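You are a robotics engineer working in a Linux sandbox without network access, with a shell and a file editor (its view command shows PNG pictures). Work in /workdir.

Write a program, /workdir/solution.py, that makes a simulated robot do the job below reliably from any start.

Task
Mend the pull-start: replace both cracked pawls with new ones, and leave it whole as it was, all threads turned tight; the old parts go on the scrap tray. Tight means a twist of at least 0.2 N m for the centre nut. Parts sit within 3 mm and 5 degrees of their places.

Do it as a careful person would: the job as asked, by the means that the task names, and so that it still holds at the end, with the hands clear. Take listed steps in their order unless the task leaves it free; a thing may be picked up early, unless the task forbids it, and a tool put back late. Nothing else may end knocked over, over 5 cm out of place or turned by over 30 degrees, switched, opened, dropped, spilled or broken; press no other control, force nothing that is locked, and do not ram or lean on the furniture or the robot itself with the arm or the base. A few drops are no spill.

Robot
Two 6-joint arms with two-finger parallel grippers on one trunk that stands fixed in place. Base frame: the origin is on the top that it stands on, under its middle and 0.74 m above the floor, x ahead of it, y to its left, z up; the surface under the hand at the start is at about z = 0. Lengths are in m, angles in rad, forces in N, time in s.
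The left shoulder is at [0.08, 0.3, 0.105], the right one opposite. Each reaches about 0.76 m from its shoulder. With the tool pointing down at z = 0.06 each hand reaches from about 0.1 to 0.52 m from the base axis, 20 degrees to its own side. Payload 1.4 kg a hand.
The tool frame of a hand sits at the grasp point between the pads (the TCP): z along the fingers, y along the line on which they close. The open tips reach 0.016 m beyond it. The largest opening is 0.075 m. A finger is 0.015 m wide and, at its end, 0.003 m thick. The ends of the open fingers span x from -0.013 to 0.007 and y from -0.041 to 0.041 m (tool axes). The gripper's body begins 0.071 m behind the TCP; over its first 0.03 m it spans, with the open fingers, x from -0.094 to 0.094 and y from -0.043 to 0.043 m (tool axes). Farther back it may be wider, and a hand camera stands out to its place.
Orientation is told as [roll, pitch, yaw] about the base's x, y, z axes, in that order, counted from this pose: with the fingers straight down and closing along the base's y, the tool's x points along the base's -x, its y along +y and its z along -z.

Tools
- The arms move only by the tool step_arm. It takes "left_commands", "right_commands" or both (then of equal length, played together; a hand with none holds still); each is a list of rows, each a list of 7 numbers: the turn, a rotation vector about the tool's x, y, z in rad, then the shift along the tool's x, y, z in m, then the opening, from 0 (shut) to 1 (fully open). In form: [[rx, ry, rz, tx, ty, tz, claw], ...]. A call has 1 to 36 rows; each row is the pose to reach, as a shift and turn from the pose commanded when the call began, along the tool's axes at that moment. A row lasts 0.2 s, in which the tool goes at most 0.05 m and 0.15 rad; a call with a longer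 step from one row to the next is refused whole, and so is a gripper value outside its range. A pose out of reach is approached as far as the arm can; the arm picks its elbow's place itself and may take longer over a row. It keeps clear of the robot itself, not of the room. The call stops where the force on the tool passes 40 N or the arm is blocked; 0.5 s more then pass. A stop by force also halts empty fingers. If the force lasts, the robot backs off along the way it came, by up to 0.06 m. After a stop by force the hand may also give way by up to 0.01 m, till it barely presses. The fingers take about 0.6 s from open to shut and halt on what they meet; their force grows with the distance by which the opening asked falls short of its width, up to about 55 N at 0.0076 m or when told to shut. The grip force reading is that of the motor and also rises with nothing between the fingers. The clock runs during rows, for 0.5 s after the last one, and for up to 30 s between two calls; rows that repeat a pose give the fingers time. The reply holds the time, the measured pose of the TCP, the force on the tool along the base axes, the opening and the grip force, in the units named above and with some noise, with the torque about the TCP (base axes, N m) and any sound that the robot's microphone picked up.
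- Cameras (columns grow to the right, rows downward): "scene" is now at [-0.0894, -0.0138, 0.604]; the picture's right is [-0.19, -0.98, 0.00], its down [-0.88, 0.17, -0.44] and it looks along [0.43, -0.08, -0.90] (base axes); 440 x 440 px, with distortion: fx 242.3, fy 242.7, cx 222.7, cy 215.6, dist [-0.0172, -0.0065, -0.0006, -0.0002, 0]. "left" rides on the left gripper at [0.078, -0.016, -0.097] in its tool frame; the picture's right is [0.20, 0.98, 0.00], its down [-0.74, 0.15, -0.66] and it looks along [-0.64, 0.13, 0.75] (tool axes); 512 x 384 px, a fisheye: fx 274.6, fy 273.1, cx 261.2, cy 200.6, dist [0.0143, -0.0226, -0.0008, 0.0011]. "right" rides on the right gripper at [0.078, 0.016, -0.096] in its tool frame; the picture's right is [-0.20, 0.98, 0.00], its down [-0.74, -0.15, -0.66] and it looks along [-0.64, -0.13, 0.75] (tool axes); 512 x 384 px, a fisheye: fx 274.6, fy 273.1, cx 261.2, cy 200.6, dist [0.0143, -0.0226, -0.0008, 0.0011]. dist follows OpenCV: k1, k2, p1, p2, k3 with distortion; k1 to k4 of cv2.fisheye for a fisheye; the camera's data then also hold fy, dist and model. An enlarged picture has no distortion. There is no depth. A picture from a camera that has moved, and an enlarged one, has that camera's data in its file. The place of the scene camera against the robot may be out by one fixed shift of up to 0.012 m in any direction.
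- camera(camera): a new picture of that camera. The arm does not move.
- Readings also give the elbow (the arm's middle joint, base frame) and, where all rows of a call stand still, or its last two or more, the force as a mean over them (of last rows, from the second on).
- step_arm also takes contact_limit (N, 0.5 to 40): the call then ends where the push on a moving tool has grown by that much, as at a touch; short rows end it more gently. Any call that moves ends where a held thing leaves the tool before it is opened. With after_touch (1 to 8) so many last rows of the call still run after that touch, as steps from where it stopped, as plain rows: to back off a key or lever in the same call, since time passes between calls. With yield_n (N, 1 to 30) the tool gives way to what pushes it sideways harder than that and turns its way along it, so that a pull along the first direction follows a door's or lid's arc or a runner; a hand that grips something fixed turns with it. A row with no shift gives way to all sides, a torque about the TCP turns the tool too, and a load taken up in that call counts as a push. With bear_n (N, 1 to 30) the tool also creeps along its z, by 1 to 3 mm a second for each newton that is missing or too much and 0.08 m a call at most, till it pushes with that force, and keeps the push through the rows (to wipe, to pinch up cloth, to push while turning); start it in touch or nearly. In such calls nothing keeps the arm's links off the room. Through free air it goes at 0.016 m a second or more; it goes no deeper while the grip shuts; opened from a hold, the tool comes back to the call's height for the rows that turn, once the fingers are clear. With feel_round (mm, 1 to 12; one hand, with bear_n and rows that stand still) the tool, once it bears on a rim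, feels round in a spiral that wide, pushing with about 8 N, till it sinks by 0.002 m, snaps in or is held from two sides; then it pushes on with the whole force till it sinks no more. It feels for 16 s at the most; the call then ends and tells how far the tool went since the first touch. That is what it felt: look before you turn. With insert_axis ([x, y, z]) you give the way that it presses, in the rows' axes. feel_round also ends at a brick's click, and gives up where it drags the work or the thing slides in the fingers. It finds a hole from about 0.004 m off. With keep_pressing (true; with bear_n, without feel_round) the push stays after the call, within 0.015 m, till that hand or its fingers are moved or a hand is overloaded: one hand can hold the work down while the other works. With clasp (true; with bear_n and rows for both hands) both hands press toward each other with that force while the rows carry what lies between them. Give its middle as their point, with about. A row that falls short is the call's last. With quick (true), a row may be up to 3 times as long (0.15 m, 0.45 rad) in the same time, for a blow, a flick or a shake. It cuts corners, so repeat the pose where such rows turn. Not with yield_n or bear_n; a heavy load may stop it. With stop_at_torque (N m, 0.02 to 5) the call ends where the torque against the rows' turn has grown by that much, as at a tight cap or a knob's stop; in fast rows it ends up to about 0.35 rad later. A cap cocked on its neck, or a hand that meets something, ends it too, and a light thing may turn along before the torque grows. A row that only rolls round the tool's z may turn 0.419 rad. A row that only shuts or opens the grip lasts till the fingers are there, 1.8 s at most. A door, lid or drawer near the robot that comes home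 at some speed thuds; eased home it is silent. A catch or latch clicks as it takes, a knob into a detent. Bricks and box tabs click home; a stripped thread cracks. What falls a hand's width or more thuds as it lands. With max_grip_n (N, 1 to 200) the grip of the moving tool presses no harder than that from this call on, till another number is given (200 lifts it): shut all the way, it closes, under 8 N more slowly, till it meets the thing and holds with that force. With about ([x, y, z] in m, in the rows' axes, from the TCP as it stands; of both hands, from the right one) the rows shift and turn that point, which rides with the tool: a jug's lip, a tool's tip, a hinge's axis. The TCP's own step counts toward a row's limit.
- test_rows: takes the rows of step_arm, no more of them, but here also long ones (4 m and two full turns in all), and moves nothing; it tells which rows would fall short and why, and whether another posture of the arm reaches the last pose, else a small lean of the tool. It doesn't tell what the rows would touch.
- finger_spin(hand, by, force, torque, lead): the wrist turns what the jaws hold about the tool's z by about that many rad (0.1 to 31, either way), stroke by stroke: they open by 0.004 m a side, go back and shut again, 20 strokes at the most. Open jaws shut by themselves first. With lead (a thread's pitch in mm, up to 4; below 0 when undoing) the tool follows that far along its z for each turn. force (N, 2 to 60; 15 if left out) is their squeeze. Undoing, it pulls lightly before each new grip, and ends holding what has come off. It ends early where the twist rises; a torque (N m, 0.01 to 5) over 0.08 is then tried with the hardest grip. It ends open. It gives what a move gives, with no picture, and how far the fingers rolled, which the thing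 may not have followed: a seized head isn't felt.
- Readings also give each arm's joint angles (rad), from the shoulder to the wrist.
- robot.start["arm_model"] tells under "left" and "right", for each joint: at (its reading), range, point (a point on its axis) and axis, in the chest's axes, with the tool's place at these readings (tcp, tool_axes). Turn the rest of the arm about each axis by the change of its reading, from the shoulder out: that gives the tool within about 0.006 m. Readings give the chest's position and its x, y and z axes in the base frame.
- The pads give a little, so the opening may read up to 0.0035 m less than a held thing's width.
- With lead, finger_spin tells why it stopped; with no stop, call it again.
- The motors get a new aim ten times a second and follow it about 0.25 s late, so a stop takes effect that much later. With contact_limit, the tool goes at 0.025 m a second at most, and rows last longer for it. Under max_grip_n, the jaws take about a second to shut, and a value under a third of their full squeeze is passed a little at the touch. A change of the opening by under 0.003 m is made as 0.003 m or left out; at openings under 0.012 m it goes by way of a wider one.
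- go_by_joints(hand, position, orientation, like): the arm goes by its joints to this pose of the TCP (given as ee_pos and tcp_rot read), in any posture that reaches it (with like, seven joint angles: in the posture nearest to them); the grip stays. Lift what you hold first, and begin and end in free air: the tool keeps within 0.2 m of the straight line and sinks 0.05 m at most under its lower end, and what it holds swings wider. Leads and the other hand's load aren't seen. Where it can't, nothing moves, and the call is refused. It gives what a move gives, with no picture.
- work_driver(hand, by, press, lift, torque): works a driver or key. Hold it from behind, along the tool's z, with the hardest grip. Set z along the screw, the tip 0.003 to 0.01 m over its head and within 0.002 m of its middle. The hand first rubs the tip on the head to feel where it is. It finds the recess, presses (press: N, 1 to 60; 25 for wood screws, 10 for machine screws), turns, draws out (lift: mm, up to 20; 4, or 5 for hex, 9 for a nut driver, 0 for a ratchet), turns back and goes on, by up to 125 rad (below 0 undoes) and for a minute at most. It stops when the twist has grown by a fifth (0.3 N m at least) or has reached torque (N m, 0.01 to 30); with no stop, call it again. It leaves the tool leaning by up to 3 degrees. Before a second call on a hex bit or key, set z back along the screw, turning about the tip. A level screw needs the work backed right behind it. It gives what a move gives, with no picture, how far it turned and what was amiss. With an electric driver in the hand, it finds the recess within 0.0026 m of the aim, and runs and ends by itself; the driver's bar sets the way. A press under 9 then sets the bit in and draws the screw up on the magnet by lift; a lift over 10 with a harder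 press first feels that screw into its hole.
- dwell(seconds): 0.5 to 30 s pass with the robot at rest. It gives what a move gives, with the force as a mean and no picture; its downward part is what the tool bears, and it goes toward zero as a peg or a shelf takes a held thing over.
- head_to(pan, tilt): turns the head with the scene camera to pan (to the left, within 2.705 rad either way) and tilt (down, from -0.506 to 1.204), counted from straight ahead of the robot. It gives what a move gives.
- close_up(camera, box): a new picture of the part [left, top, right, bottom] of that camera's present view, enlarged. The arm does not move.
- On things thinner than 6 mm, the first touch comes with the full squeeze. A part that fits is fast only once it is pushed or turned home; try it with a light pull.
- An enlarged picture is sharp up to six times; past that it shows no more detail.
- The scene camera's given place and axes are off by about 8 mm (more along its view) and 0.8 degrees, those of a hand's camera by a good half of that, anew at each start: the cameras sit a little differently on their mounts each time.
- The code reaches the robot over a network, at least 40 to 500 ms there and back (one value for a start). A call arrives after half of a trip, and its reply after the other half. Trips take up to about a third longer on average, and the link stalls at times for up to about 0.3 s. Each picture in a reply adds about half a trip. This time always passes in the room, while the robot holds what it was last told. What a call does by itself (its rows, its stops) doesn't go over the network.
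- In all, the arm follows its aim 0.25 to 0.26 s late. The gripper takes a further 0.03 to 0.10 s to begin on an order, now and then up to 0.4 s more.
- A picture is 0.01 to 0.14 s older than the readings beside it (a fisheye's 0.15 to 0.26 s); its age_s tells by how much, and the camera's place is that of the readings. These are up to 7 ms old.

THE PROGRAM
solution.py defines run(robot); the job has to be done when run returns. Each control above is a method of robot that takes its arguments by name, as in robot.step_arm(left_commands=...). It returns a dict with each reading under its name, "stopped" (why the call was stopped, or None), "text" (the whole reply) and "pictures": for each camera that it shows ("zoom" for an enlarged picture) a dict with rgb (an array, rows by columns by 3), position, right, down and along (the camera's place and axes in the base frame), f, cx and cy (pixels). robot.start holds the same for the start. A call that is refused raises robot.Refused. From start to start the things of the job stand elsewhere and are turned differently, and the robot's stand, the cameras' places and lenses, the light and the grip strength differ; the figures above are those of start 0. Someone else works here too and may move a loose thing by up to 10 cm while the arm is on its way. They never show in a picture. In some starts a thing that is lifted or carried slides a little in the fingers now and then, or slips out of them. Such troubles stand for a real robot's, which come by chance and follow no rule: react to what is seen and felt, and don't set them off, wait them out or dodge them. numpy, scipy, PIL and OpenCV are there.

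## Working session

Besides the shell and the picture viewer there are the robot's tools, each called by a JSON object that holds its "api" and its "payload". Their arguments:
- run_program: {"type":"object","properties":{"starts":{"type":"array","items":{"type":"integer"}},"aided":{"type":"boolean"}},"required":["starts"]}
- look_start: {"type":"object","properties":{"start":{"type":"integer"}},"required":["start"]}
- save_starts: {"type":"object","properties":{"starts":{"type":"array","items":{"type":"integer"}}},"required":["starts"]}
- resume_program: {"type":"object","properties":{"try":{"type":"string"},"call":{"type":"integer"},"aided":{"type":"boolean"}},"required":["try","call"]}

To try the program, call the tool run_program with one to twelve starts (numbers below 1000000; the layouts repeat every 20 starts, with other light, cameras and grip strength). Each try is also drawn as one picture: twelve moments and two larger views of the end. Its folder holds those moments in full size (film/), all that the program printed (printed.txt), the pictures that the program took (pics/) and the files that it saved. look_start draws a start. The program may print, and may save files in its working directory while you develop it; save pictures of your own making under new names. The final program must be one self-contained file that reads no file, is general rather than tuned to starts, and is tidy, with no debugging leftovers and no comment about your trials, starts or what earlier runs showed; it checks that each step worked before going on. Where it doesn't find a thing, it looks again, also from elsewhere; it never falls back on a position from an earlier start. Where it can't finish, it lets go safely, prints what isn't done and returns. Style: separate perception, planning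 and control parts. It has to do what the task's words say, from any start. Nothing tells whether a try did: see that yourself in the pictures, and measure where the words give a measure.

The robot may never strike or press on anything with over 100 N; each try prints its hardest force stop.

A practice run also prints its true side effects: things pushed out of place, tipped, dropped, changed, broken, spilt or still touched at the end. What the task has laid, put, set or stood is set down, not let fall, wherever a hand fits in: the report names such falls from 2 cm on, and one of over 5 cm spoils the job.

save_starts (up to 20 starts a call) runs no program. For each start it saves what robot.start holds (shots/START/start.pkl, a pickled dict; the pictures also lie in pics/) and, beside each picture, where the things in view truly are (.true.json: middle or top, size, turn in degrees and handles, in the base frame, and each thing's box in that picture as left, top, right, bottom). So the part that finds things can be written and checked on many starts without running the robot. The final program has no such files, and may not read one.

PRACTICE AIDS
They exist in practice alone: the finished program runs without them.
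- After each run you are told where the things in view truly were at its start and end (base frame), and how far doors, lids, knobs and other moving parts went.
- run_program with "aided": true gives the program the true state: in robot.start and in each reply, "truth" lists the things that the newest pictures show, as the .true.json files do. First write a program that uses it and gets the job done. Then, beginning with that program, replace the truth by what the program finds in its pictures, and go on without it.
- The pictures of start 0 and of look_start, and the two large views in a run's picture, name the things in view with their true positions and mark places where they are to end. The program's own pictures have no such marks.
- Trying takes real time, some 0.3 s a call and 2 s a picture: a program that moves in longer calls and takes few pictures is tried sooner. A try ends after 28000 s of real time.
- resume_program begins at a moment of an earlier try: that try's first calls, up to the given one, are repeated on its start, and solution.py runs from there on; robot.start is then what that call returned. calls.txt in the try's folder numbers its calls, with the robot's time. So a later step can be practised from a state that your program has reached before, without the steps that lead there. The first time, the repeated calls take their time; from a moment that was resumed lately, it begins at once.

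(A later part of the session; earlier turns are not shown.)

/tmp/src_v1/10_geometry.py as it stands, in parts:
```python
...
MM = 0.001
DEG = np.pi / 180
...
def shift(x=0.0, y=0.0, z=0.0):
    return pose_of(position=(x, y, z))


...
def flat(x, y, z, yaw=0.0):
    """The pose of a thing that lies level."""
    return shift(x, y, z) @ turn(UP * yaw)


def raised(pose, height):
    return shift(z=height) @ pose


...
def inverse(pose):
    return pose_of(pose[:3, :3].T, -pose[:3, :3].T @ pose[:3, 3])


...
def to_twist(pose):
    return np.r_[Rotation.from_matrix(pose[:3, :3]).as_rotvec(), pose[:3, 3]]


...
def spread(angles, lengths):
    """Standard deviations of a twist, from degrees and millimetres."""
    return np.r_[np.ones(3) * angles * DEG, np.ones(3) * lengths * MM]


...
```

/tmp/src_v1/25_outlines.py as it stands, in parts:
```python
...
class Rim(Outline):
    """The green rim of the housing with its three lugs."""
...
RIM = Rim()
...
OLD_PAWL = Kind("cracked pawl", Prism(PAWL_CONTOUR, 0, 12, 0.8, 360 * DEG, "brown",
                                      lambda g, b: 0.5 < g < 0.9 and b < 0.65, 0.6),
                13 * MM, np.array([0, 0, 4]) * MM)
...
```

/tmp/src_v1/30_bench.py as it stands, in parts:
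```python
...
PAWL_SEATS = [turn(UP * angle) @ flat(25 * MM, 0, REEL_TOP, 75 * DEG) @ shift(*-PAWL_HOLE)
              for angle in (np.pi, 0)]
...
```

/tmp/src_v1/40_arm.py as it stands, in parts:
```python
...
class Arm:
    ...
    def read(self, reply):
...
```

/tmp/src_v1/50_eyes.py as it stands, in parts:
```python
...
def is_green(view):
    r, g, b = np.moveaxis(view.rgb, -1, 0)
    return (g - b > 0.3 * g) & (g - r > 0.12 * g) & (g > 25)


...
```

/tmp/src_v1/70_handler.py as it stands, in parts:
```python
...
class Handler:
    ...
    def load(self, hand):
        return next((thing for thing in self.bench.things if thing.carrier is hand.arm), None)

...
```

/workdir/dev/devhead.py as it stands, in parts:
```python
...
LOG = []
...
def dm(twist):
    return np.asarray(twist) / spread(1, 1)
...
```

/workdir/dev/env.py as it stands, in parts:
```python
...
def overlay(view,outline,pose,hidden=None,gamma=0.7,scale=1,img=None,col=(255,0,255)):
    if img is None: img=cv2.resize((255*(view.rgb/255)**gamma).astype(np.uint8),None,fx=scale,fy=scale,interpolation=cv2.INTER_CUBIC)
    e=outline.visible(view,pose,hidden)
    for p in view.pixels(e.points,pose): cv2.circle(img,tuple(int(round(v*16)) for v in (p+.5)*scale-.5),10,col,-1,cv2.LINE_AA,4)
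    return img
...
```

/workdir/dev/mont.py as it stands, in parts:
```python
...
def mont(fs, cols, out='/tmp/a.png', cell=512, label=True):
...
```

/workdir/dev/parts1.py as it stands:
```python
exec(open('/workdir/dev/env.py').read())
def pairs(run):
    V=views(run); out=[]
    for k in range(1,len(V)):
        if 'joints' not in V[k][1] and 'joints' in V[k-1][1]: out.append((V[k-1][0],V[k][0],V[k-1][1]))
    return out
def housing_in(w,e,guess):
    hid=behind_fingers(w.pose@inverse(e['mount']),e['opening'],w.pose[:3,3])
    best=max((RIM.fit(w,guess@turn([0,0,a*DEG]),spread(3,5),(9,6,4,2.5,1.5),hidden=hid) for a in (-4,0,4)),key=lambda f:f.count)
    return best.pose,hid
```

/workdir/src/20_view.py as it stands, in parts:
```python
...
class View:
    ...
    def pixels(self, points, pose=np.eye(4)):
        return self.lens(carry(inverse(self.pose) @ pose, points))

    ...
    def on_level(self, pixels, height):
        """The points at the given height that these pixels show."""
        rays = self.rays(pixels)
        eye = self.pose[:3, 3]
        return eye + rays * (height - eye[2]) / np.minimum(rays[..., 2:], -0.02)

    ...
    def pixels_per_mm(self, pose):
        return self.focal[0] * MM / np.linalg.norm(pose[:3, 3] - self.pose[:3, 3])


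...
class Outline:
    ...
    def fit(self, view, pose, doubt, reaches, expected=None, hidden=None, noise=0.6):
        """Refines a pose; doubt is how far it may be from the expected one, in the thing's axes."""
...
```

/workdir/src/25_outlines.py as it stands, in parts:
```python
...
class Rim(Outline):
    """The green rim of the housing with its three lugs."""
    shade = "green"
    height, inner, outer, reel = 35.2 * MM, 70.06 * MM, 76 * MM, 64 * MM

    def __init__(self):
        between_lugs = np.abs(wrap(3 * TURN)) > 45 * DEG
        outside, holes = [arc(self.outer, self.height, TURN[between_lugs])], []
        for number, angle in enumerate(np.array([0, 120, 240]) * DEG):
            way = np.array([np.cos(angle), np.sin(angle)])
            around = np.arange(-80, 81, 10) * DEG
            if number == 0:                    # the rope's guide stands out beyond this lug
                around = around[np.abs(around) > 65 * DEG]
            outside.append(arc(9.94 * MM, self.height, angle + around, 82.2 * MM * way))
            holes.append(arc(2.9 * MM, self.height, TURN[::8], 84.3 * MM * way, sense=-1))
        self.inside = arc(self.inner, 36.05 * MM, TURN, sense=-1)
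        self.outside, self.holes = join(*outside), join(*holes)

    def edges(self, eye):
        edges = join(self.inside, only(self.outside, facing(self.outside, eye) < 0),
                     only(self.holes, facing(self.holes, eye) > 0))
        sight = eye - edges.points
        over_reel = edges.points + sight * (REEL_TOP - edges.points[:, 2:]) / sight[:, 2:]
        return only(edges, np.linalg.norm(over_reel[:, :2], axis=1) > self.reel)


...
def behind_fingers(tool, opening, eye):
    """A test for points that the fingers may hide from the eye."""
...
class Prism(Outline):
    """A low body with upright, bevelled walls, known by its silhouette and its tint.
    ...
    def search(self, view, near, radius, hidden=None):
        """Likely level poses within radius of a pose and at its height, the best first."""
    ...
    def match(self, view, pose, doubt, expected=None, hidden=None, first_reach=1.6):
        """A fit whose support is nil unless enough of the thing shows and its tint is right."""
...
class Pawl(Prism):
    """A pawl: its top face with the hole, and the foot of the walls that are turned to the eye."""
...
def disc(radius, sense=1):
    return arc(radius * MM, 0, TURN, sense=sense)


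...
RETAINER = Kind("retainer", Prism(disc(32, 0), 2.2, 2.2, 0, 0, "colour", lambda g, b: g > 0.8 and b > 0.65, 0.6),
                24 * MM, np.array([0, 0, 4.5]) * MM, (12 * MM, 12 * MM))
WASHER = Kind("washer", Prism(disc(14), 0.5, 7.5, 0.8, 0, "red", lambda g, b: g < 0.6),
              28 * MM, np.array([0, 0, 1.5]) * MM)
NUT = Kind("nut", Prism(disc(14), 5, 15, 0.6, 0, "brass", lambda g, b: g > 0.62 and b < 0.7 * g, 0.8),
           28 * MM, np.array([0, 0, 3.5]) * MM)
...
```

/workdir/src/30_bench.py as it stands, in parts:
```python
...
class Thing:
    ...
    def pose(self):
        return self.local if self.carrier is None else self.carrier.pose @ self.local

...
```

View /tmp/a.png

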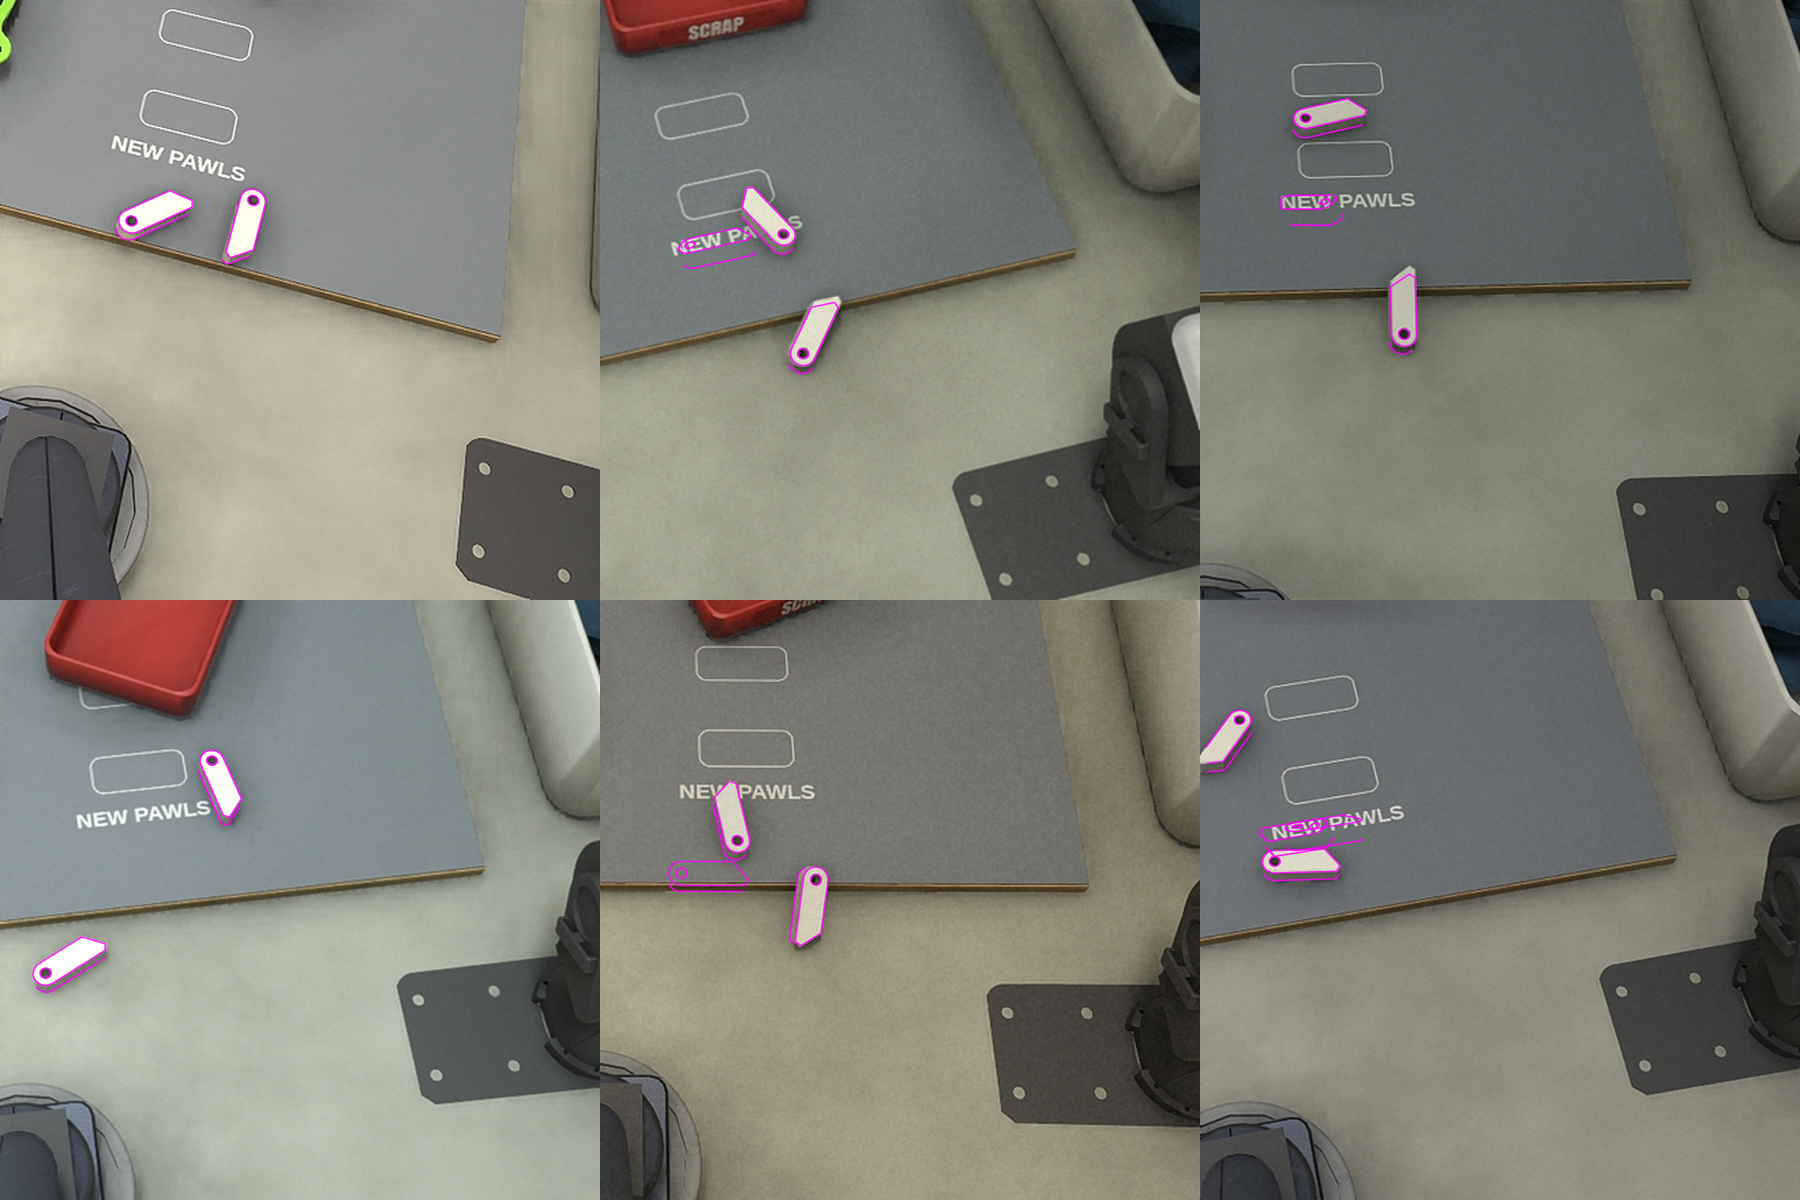

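```bash
cd /workdir && cat runs/007_start3/notes.txt | head -70 | cut -c1-160; cat > /tmp/t.py <<'EOF'
exec(open('/workdir/dev/parts1.py').read())
P=pairs('007_start3'); print(len(P))
ims=[(255*(z.rgb/255)**0.8).astype(np.uint8) for w,z,e in P]
for i,a in enumerate(ims): cv2.putText(a,str(i),(5,25),0,0.9,(255,255,0),2)
mont(ims,8,cell=220)
EOF
python3 /tmp/t.py
```

```text
fingers left [-0.02  0.08  0.28  0.59 -0.4  -3.76] 1.0
rim left 57.8 153 0.75 [ -3.84  -3.46  -1.72 -10.6   10.25 -10.87]
fingers left [-0.04 -0.03 -0.01 -0.33  0.11  0.41] 0.92
lag 0 0.08 6.879430091857763 6.010867161380995 4.3
lag 0 -0.08 2.8305384785442533 4.187333583043462 6.6
lag 5 0.4 13.435014877720475 10.379532120276425 8.8
lag 5 -0.4 -13.962163303391728 -8.047017388132073 11.1
lag 3 -0.1 -14.945848180782706 -11.405195965150995 13.3
lag 3 0.1 5.495629809302294 5.18337091990162 15.6
lag 2 -0.06 -11.545516890322016 -11.05596515925833 18.0
lag 2 0.06 5.1982212837506925 4.973214600639375 20.2
rim left 12.3 216 1.0 [ 0.34 -0.   -0.29  4.22  1.89  3.03]
rim left 8.0 221 1.0 [-0.16 -0.48 -0.01  1.88 -0.31 -2.27]
rim left 5.2 224 1.0 [-0.33 -0.17 -0.11  1.4  -0.53  0.63]
rim left 2.1 222 1.0 [-0.19  0.09  0.01 -0.29 -0.06  0.1 ]
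rim left 2.1 207 1.0 [-0.08  0.06  0.04 -0.25 -0.29  0.03]
0 0.14 end [ 0.43 -0.27  0.12  0.85  0.13 -0.52] F [ 3.3 -1.   1.8] M [ 0.01  0.11 -0.04] w 26.9 28.6 rose 0.2 [-1.7  0.9 -3.9] []
rim left 12.5 215 1.0 [-0.01  0.02  0.67 -0.72 -0.06  0.22]
   housing moved [0.67 0.63 0.32]  dt 12.400000000000006
1 0.27 end [ 0.01  0.18  0.58  1.3   0.44 -1.07] F [ 3.1 -0.9  3.1] M [-0.05 -0.04 -0.04] w 26.9 27.7 rose 0.5 [-1.3 -0.4 -3.1] []
rim left 12.4 213 1.0 [ 0.01  0.11 -0.14 -0.06  0.26  0.24]
   housing moved [-0.14 -0.18  0.19]  dt 9.599999999999994
2 0.4 end [-0.12 -0.17  0.39  1.02  0.72 -0.09] F [ 4.1 -1.6  0.4] M [ 0.08  0.23 -0.06] w 26.2 19.7 rose 0.0 [-1.7 -0.3 -5. ] []
rim left 12.3 214 1.0 [-0.01 -0.05  0.31  0.25  0.37  0.27]
   housing moved [ 0.31 -0.36  0.2 ] [([0.314, 0.05, 0.081], 172.0)] dt 8.200000000000003
3 0.14 end [-0.03 -0.12  0.77  1.15  0.49 -1.09] F [ 1.7 -1.1  1.1] M [ 0.   -0.07 -0.08] w 26.2 21.4 rose 0.4 [-1.4  0.3 -4.4] []
rim left 12.3 215 1.0 [-0.03 -0.03  0.09 -0.02  0.2   0.02]
   housing moved [ 0.09 -0.07  0.22]  dt 12.200000000000003
4 0.27 end [ 0.2   0.03  0.42  1.76  0.59 -0.85] F [ 1.9 -0.4  1. ] M [ 0.03  0.14 -0.08] w 26.6 27.8 rose 0.4 [ 0.5 -1.  -2.7] []
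rim left 12.2 213 1.0 [-0.02 -0.01 -0.    0.02  0.16  0.03]
   housing moved [-0.   -0.11  0.15]  dt 9.5
5 0.4 end [-0.17 -0.23  0.87  1.73 -0.12  0.45] F [ 2.9 -0.3  0.3] M [-0.12 -0.1  -0.02] w 26.9 28.1 rose 0.2 [-1.9  0.7 -3.9] []
rim left 12.2 215 1.0 [-0.01  0.    0.53 -0.22 -0.08  0.15]
   housing moved [0.53 0.22 0.04] [([0.314, 0.051, 0.083], 82.0)] dt 8.600000000000009
6 0.14 end [ 0.21  0.15  0.58  2.45 -0.16 -1.04] F [ 1.2 -2.2  1.9] M [ 0.   -0.07 -0.04] w 26.9 27.9 rose 0.1 [-2.4  1.6 -3.9] []
rim left 12.1 213 1.0 [ 0.   -0.05  0.37 -0.07 -0.29  0.14]
   housing moved [ 0.37  0.27 -0.2 ]  dt 12.299999999999997
7 0.27 end [ 0.25  0.21  0.66  2.01 -0.18 -0.9 ] F [ 2.5 -2.   1.5] M [ 0.08  0.13 -0.07] w 26.2 20.5 rose 0.5 [ 0.1 -1.2 -4.7] []
rim left 12.1 214 1.0 [-0.06 -0.06 -0.13  1.26  0.26  0.09]
   housing moved [-0.13 -1.2  -0.34]  dt 9.599999999999994
8 0.4 end [ 0.1  -0.42  0.51 -0.31 -0.28 -0.68] F [ 2.6 -1.7  0.5] M [-0.07  0.02 -0.06] w 26.2 21.6 rose 0.6 [-1.9  0.2 -4.7] []
rim left 12.1 216 1.0 [-0.03  0.01  1.01 -1.4   1.49  0.07]
   housing moved [1.01 0.39 1.97] [([0.314, 0.052, 0.085], -13.0)] dt 8.199999999999989
9 0.14 end [ 0.52  0.21  0.42  2.61 -0.3  -1.08] F [ 2.7 -1.   1. ] M [ 0.01  0.05 -0.07] w 26.6 27.6 rose 0.2 [-1.6  0.1 -3.8] []
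rim left 12.0 214 1.0 [-0.04 -0.02  0.54  0.28 -0.41  0.1 ]
   housing moved [ 0.54 -0.02 -0.47]  dt 12.200000000000017
10 0.27 end [ 0.11  0.12  0.64  1.58  0.42 -1.49] F [ 0.3  0.2 -0.2] M [-0.02  0.07 -0.03] w 26.9 27.5 rose 4.2 [-0.1  0.1 -1.4] []
rim left 11.9 208 0.98 [-0.02  0.06 -0.12  0.07 -0.49  0.88]
rim left 1.2 195 0.91 [-0.07  0.03 -0.05 -0.3   0.13 -0.07]
[([0.313, 0.053, 0.101], 47.0)]
rim left 2.9 181 0.82 [-0.03  0.42  0.24 -1.    0.66 -0.52]
rim left 3.2 35 1.0 [ 0.12 -0.16  0.11  1.38  0.95 -0.43]
laid 0.0019679850384086844 [ 0.5 -0.9  0.7]
rim left 3.1 48 1.0 [ 0.2  -0.21  0.26  0.43  1.13 -0.01]
rim left 2.1 220 1.0 [-0.02 -0.21 -0.03 -0.26  0.12 -0.35]
rim left 2.1 209 1.0 [ 0.02  0.15 -0.12 -0.03  0.98  0.  ]
grip 0.0266 16.6
rim left 0.9 208 1.0 [-0.01 -0.02  0.02 -0.19 -0.37  0.11]
rim left 11.5 214 0.96 [ 0.05  0.02 -0.06 -0.04  0.53 -0.19]
rim left 2.6 113 0.66 [ 0.08  0.25  0.19 -0.08  0.8   0.58]
rim left 3.1 38 1.0 [ 0.1  -0.34  0.04  1.93  0.46  0.05]
laid 0.0008584931886579938 [-0.9  0.8  0.8]
rim left 3.0 52 0.98 [ 0.01 -0.26  0.21  1.54  0.13 -0.33]
rim left 2.0 219 1.0 [-0.05 -0.16  0.06  0.19 -0.97 -0.41]
rim left 2.0 207 1.0 [-0.01  0.26 -0.13 -0.13  0.28  0.13]
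grip 0.0227 16.4
rim left 0.9 203 1.0 [-0.02  0.01 -0.02 -0.15  0.04  0.08]
rim left 11.8 197 0.9 [-0.07 -0.14  0.11  0.05 -0.6   0.05]
rim left 2.4 86 0.69 [0.24 0.18 0.04 0.   0.41 0.25]
rim left 2.5 0 0.0 [ 0.  0. -0. -0.  0.  0.]
19
```

View /tmp/a.png

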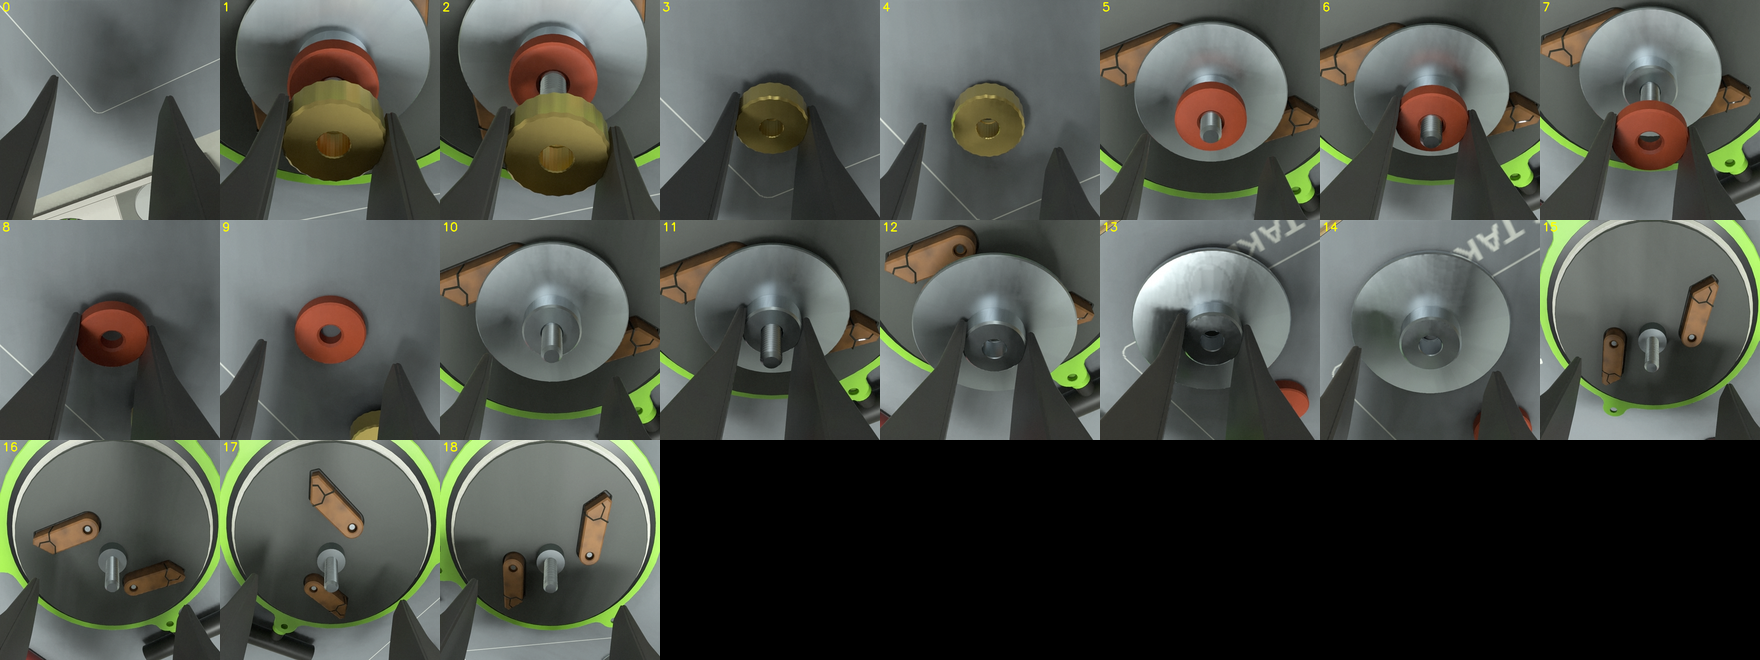

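```bash
cd /workdir && cat > /tmp/t.py <<'EOF'
exec(open('/workdir/dev/parts1.py').read())
P=pairs('007_start3'); ims=[]
H0=flat(0.3135,0.053,0,4*DEG)
L=load('007_start3')['log']
for i in (15,16,17,18):
    w,z,e=P[i]
    g=w.on_level(np.argwhere(is_green(w))[:,::-1],Rim.height); 
    H,hid=housing_in(w,e,e['housing']) if 'housing' in e else (None,None)
    if H is None:
        hid=behind_fingers(w.pose@inverse(e['mount']),e['opening'],w.pose[:3,3]); 
        g=g[np.linalg.norm(g[:,:2]-[0.315,0.05],axis=1)<0.1]
        best=max((RIM.fit(w,flat(0.315+dx,0.05+dy,0,a*DEG),spread(3,5),(9,6,4,2.5,1.5),hidden=hid) for dx in (-0.008,0,0.008) for dy in (-0.008,0,0.008) for a in (0,4)),key=lambda f:f.count); H=best.pose
    img=None
    for seat in PAWL_SEATS:
        for name,o in (('sil',OLD_PAWL.outline),('brown',Pawl('brown',OLD_PAWL.outline.tint,0.4)),('green',Pawl('green',OLD_PAWL.outline.tint,0.4)),('light',Pawl('light',OLD_PAWL.outline.tint,0.4)),('col',Pawl('colour',OLD_PAWL.outline.tint,0.4))):
            f=o.match(z,H@seat,spread([1,1,10],[5,5,3]),hidden=hid)
            print(i,name,dm(to_twist(inverse(H@seat)@f.pose)),round(f.support,2),np.round(LOG[-1]['rgb']))
            if name=='light': img=overlay(z,o,f.pose,hid,img=img,scale=2)
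    ims.append(img)
mont(ims[1:3],2,cell=900)
EOF
python3 /tmp/t.py
```

```text
15 sil [-0.57 -0.34  0.28  0.57 -0.23 -0.12] 0.82 [72. 51. 31.]
15 brown [ 0.02  0.26  0.1  -2.07  0.32  3.19] 0.78 [72. 51. 30.]
15 green [-0.06 -0.03  0.1  -2.16  0.32  3.24] 0.6 [72. 51. 30.]
15 light [ 0.2   0.18  0.25 -1.79  0.47  2.67] 0.73 [73. 50. 31.]
15 col [ 0.2   0.16  0.06 -1.82  0.44  2.76] 0.8 [72. 50. 31.]
15 sil [-1.12  0.35 -0.01  0.74  0.01  1.5 ] 0.85 [133.  98.  65.]
15 brown [-0.94  0.86 -0.2   0.84  0.08  1.75] 0.89 [133.  98.  65.]
15 green [ 0.3   0.53 -0.12  1.04  0.41  2.15] 0.73 [133.  98.  66.]
15 light [5.7  0.61 0.17 0.77 1.5  1.41] 0.77 [132.  98.  65.]
15 col [ 5.15 -1.16  0.28  2.24  1.95  4.65] 0.89 [132.  97.  66.]
16 sil [ 2.21 -0.99 -0.17 -0.34 -0.26  1.55] 0.98 [137.  99.  66.]
16 brown [ 1.02 -1.22 -0.29 -0.11 -0.17  0.95] 0.96 [136.  99.  66.]
16 green [-0.75 -0.89 -0.29 -0.35 -0.77  1.61] 0.71 [136.  99.  66.]
16 light [-4.79 -1.19 -0.32 -0.09 -1.47  0.82] 0.86 [137.  99.  66.]
16 col [-4.75 -1.03 -0.28 -0.21 -1.55  1.13] 0.86 [137.  99.  66.]
16 sil [-0.45 -0.25 -0.02  0.39  0.79  1.57] 0.67 [69. 47. 25.]
16 brown [-0.06 -0.29  0.15  0.46  1.41  2.44] 0.76 [69. 47. 25.]
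16 green [ 0.06 -0.5   0.19  0.49  1.46  2.42] 0.47 [69. 47. 25.]
16 light [ 0.81 -2.16  1.25  0.92  2.42  3.76] 0.87 [69. 47. 25.]
16 col [ 0.81 -2.11  1.27  0.89  2.34  3.64] 0.9 [69. 47. 25.]
17 sil [ 2.26  1.21  0.31  0.51 -0.09  1.63] 0.99 [144. 106.  73.]
17 brown [ 1.48  1.1   0.37  0.4  -0.12  1.46] 0.92 [144. 106.  73.]
17 green [-0.99  0.7   0.25  0.57 -0.71  1.88] 0.72 [144. 106.  73.]
17 light [-6.04  0.87  0.33  0.49 -1.61  0.8 ] 0.74 [145. 106.  73.]
17 col [-5.97  0.82  0.36  0.57 -1.69  1.28] 0.76 [145. 106.  73.]
17 sil [ 0.13 -0.76  0.15 -0.19  0.48  1.2 ] 0.79 [70. 47. 24.]
17 brown [-0.26 -0.94  0.3  -0.43  0.64  1.58] 0.8 [70. 47. 24.]
17 green [ 0.03 -0.58  0.06 -0.57  0.74  1.58] 0.45 [70. 47. 23.]
17 light [ 0.13  0.02 -0.53 -0.93  0.91  1.98] 0.67 [70. 47. 24.]
17 col [ 0.3  -0.16 -0.37 -0.92  1.    2.1 ] 0.72 [70. 47. 24.]
18 sil [-0.97  0.39  0.15  0.68  0.12  1.23] 0.87 [162. 122.  84.]
18 brown [-1.02  0.88  0.03  0.82  0.19  1.6 ] 0.89 [161. 121.  84.]
18 green [0.35 0.44 0.16 1.07 0.55 2.05] 0.74 [161. 121.  84.]
18 light [ 5.23  1.09  0.08 -0.1   1.19 -0.84] 0.75 [161. 121.  84.]
18 col [ 4.71 -1.14  0.37  2.18  1.83  4.22] 0.9 [162. 121.  84.]
18 sil [-2.44 -0.7  -0.2  -0.   -0.66  0.34] 0.82 [53. 36. 20.]
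18 brown [-0.39  0.04 -0.24 -1.63  0.07  2.49] 0.87 [53. 37. 20.]
18 green [ 0.04  0.22 -0.26 -1.76  0.16  2.55] 0.59 [53. 37. 20.]
18 light [ 0.36  0.15 -0.16 -1.77  0.22  2.51] 0.85 [53. 37. 20.]
18 col [ 0.33  0.12 -0.16 -1.78  0.22  2.55] 0.85 [53. 36. 20.]
```

View /tmp/a.png

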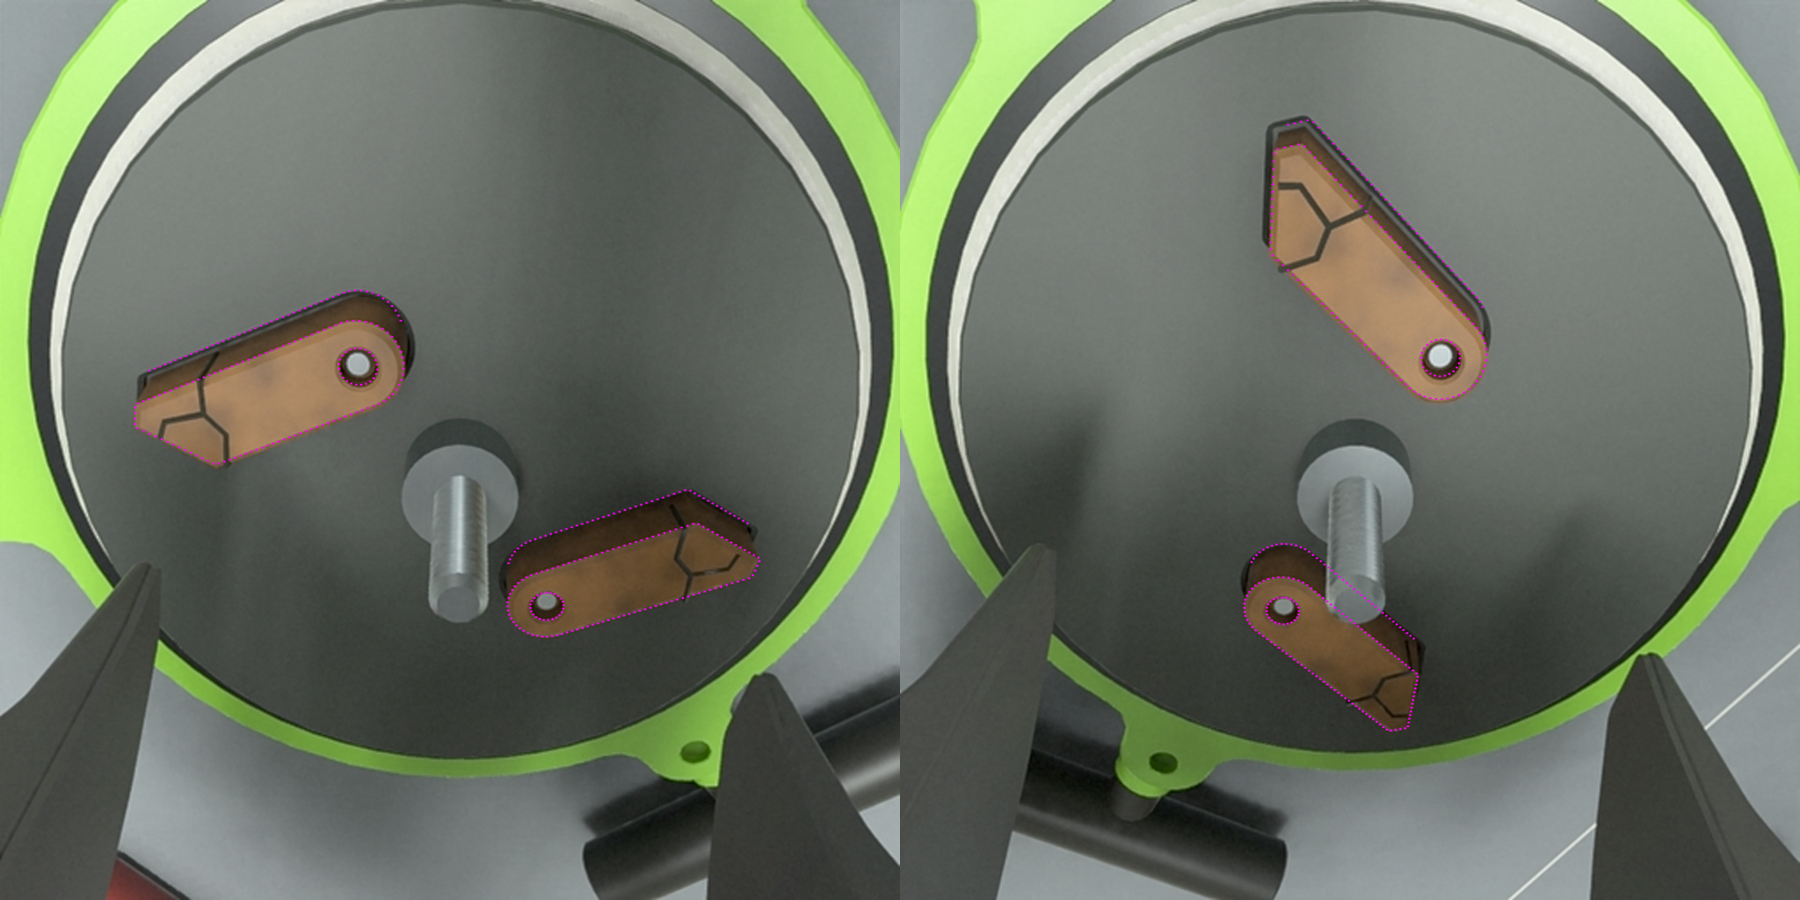

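```bash
cd /workdir && python3 - <<'EOF'
p='src/25_outlines.py'; s=open(p).read()
s=s.replace('height, inner, outer, reel = 35.2 * MM','height, inner, outer, reel = 34 * MM').replace('36.05 * MM','34.85 * MM')
s=s.replace('Prism(disc(14), 0.5, 7.5,','Prism(disc(14), 0, 7,').replace('Prism(disc(14), 5, 15,','Prism(disc(14), 4, 14,')
open(p,'w').write(s)
EOF
cat > /tmp/t.py <<'EOF'
exec(open('/workdir/dev/parts1.py').read())
P=pairs('007_start3'); ims=[]
for i,kind,z0 in ((1,NUT,88),(2,NUT,93),(4,NUT,11),(5,WASHER,65),(9,WASHER,11),(10,RETAINER,53),(14,RETAINER,11),(12,RETAINER,85)):
    w,z,e=P[i]; hid=behind_fingers(w.pose@inverse(e['mount']),e['opening'],w.pose[:3,3])
    z.pose=raised(z.pose,-1.2*MM); w.pose=raised(w.pose,-1.2*MM); hid=behind_fingers(w.pose@inverse(e['mount']),e['opening'],w.pose[:3,3])
    o=kind.outline; c=z.on_level(z.size/2,z0*MM+o.middle[2])-o.middle
    g=o.search(z,shift(*c),0.03,hid)[0]
    f=o.match(z,g,spread([2,2,1],[5,5,5]),hidden=hid,first_reach=2.5)
    print(i,kind.name,dm(to_twist(f.pose)),z0,round(f.support,2))
    img=overlay(z,o,f.pose,hid,scale=4,gamma=0.7); p=(z.pixels(o.middle,f.pose)*4).astype(int); h=int(o.radius/MM*z.pixels_per_mm(f.pose)*4*1.25)
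    ims.append(np.ascontiguousarray(img[max(p[1]-h,0):p[1]+h,max(p[0]-h,0):p[0]+h]))
mont(ims,4,cell=480)
EOF
python3 /tmp/t.py
```

```text
1 nut [  6.06   0.8   -0.03 325.88  54.76  84.75] 88 0.66
2 nut [ -0.31   0.49   0.   325.52  54.86  93.76] 93 0.89
4 nut [  0.34   0.32   0.   386.63 212.9   11.51] 11 1.0
5 washer [ -0.    -0.42   0.   326.23  54.61  64.86] 65 0.99
9 washer [ -0.32  -0.32  -0.   325.88 224.61  11.5 ] 11 0.97
10 retainer [  0.26   0.74   0.   326.59  53.87  51.93] 53 0.95
14 retainer [  0.16  -0.12   0.   262.72 223.1    9.74] 11 0.97
12 retainer [  0.81   1.21   0.   326.41  55.09  81.75] 85 0.91
```

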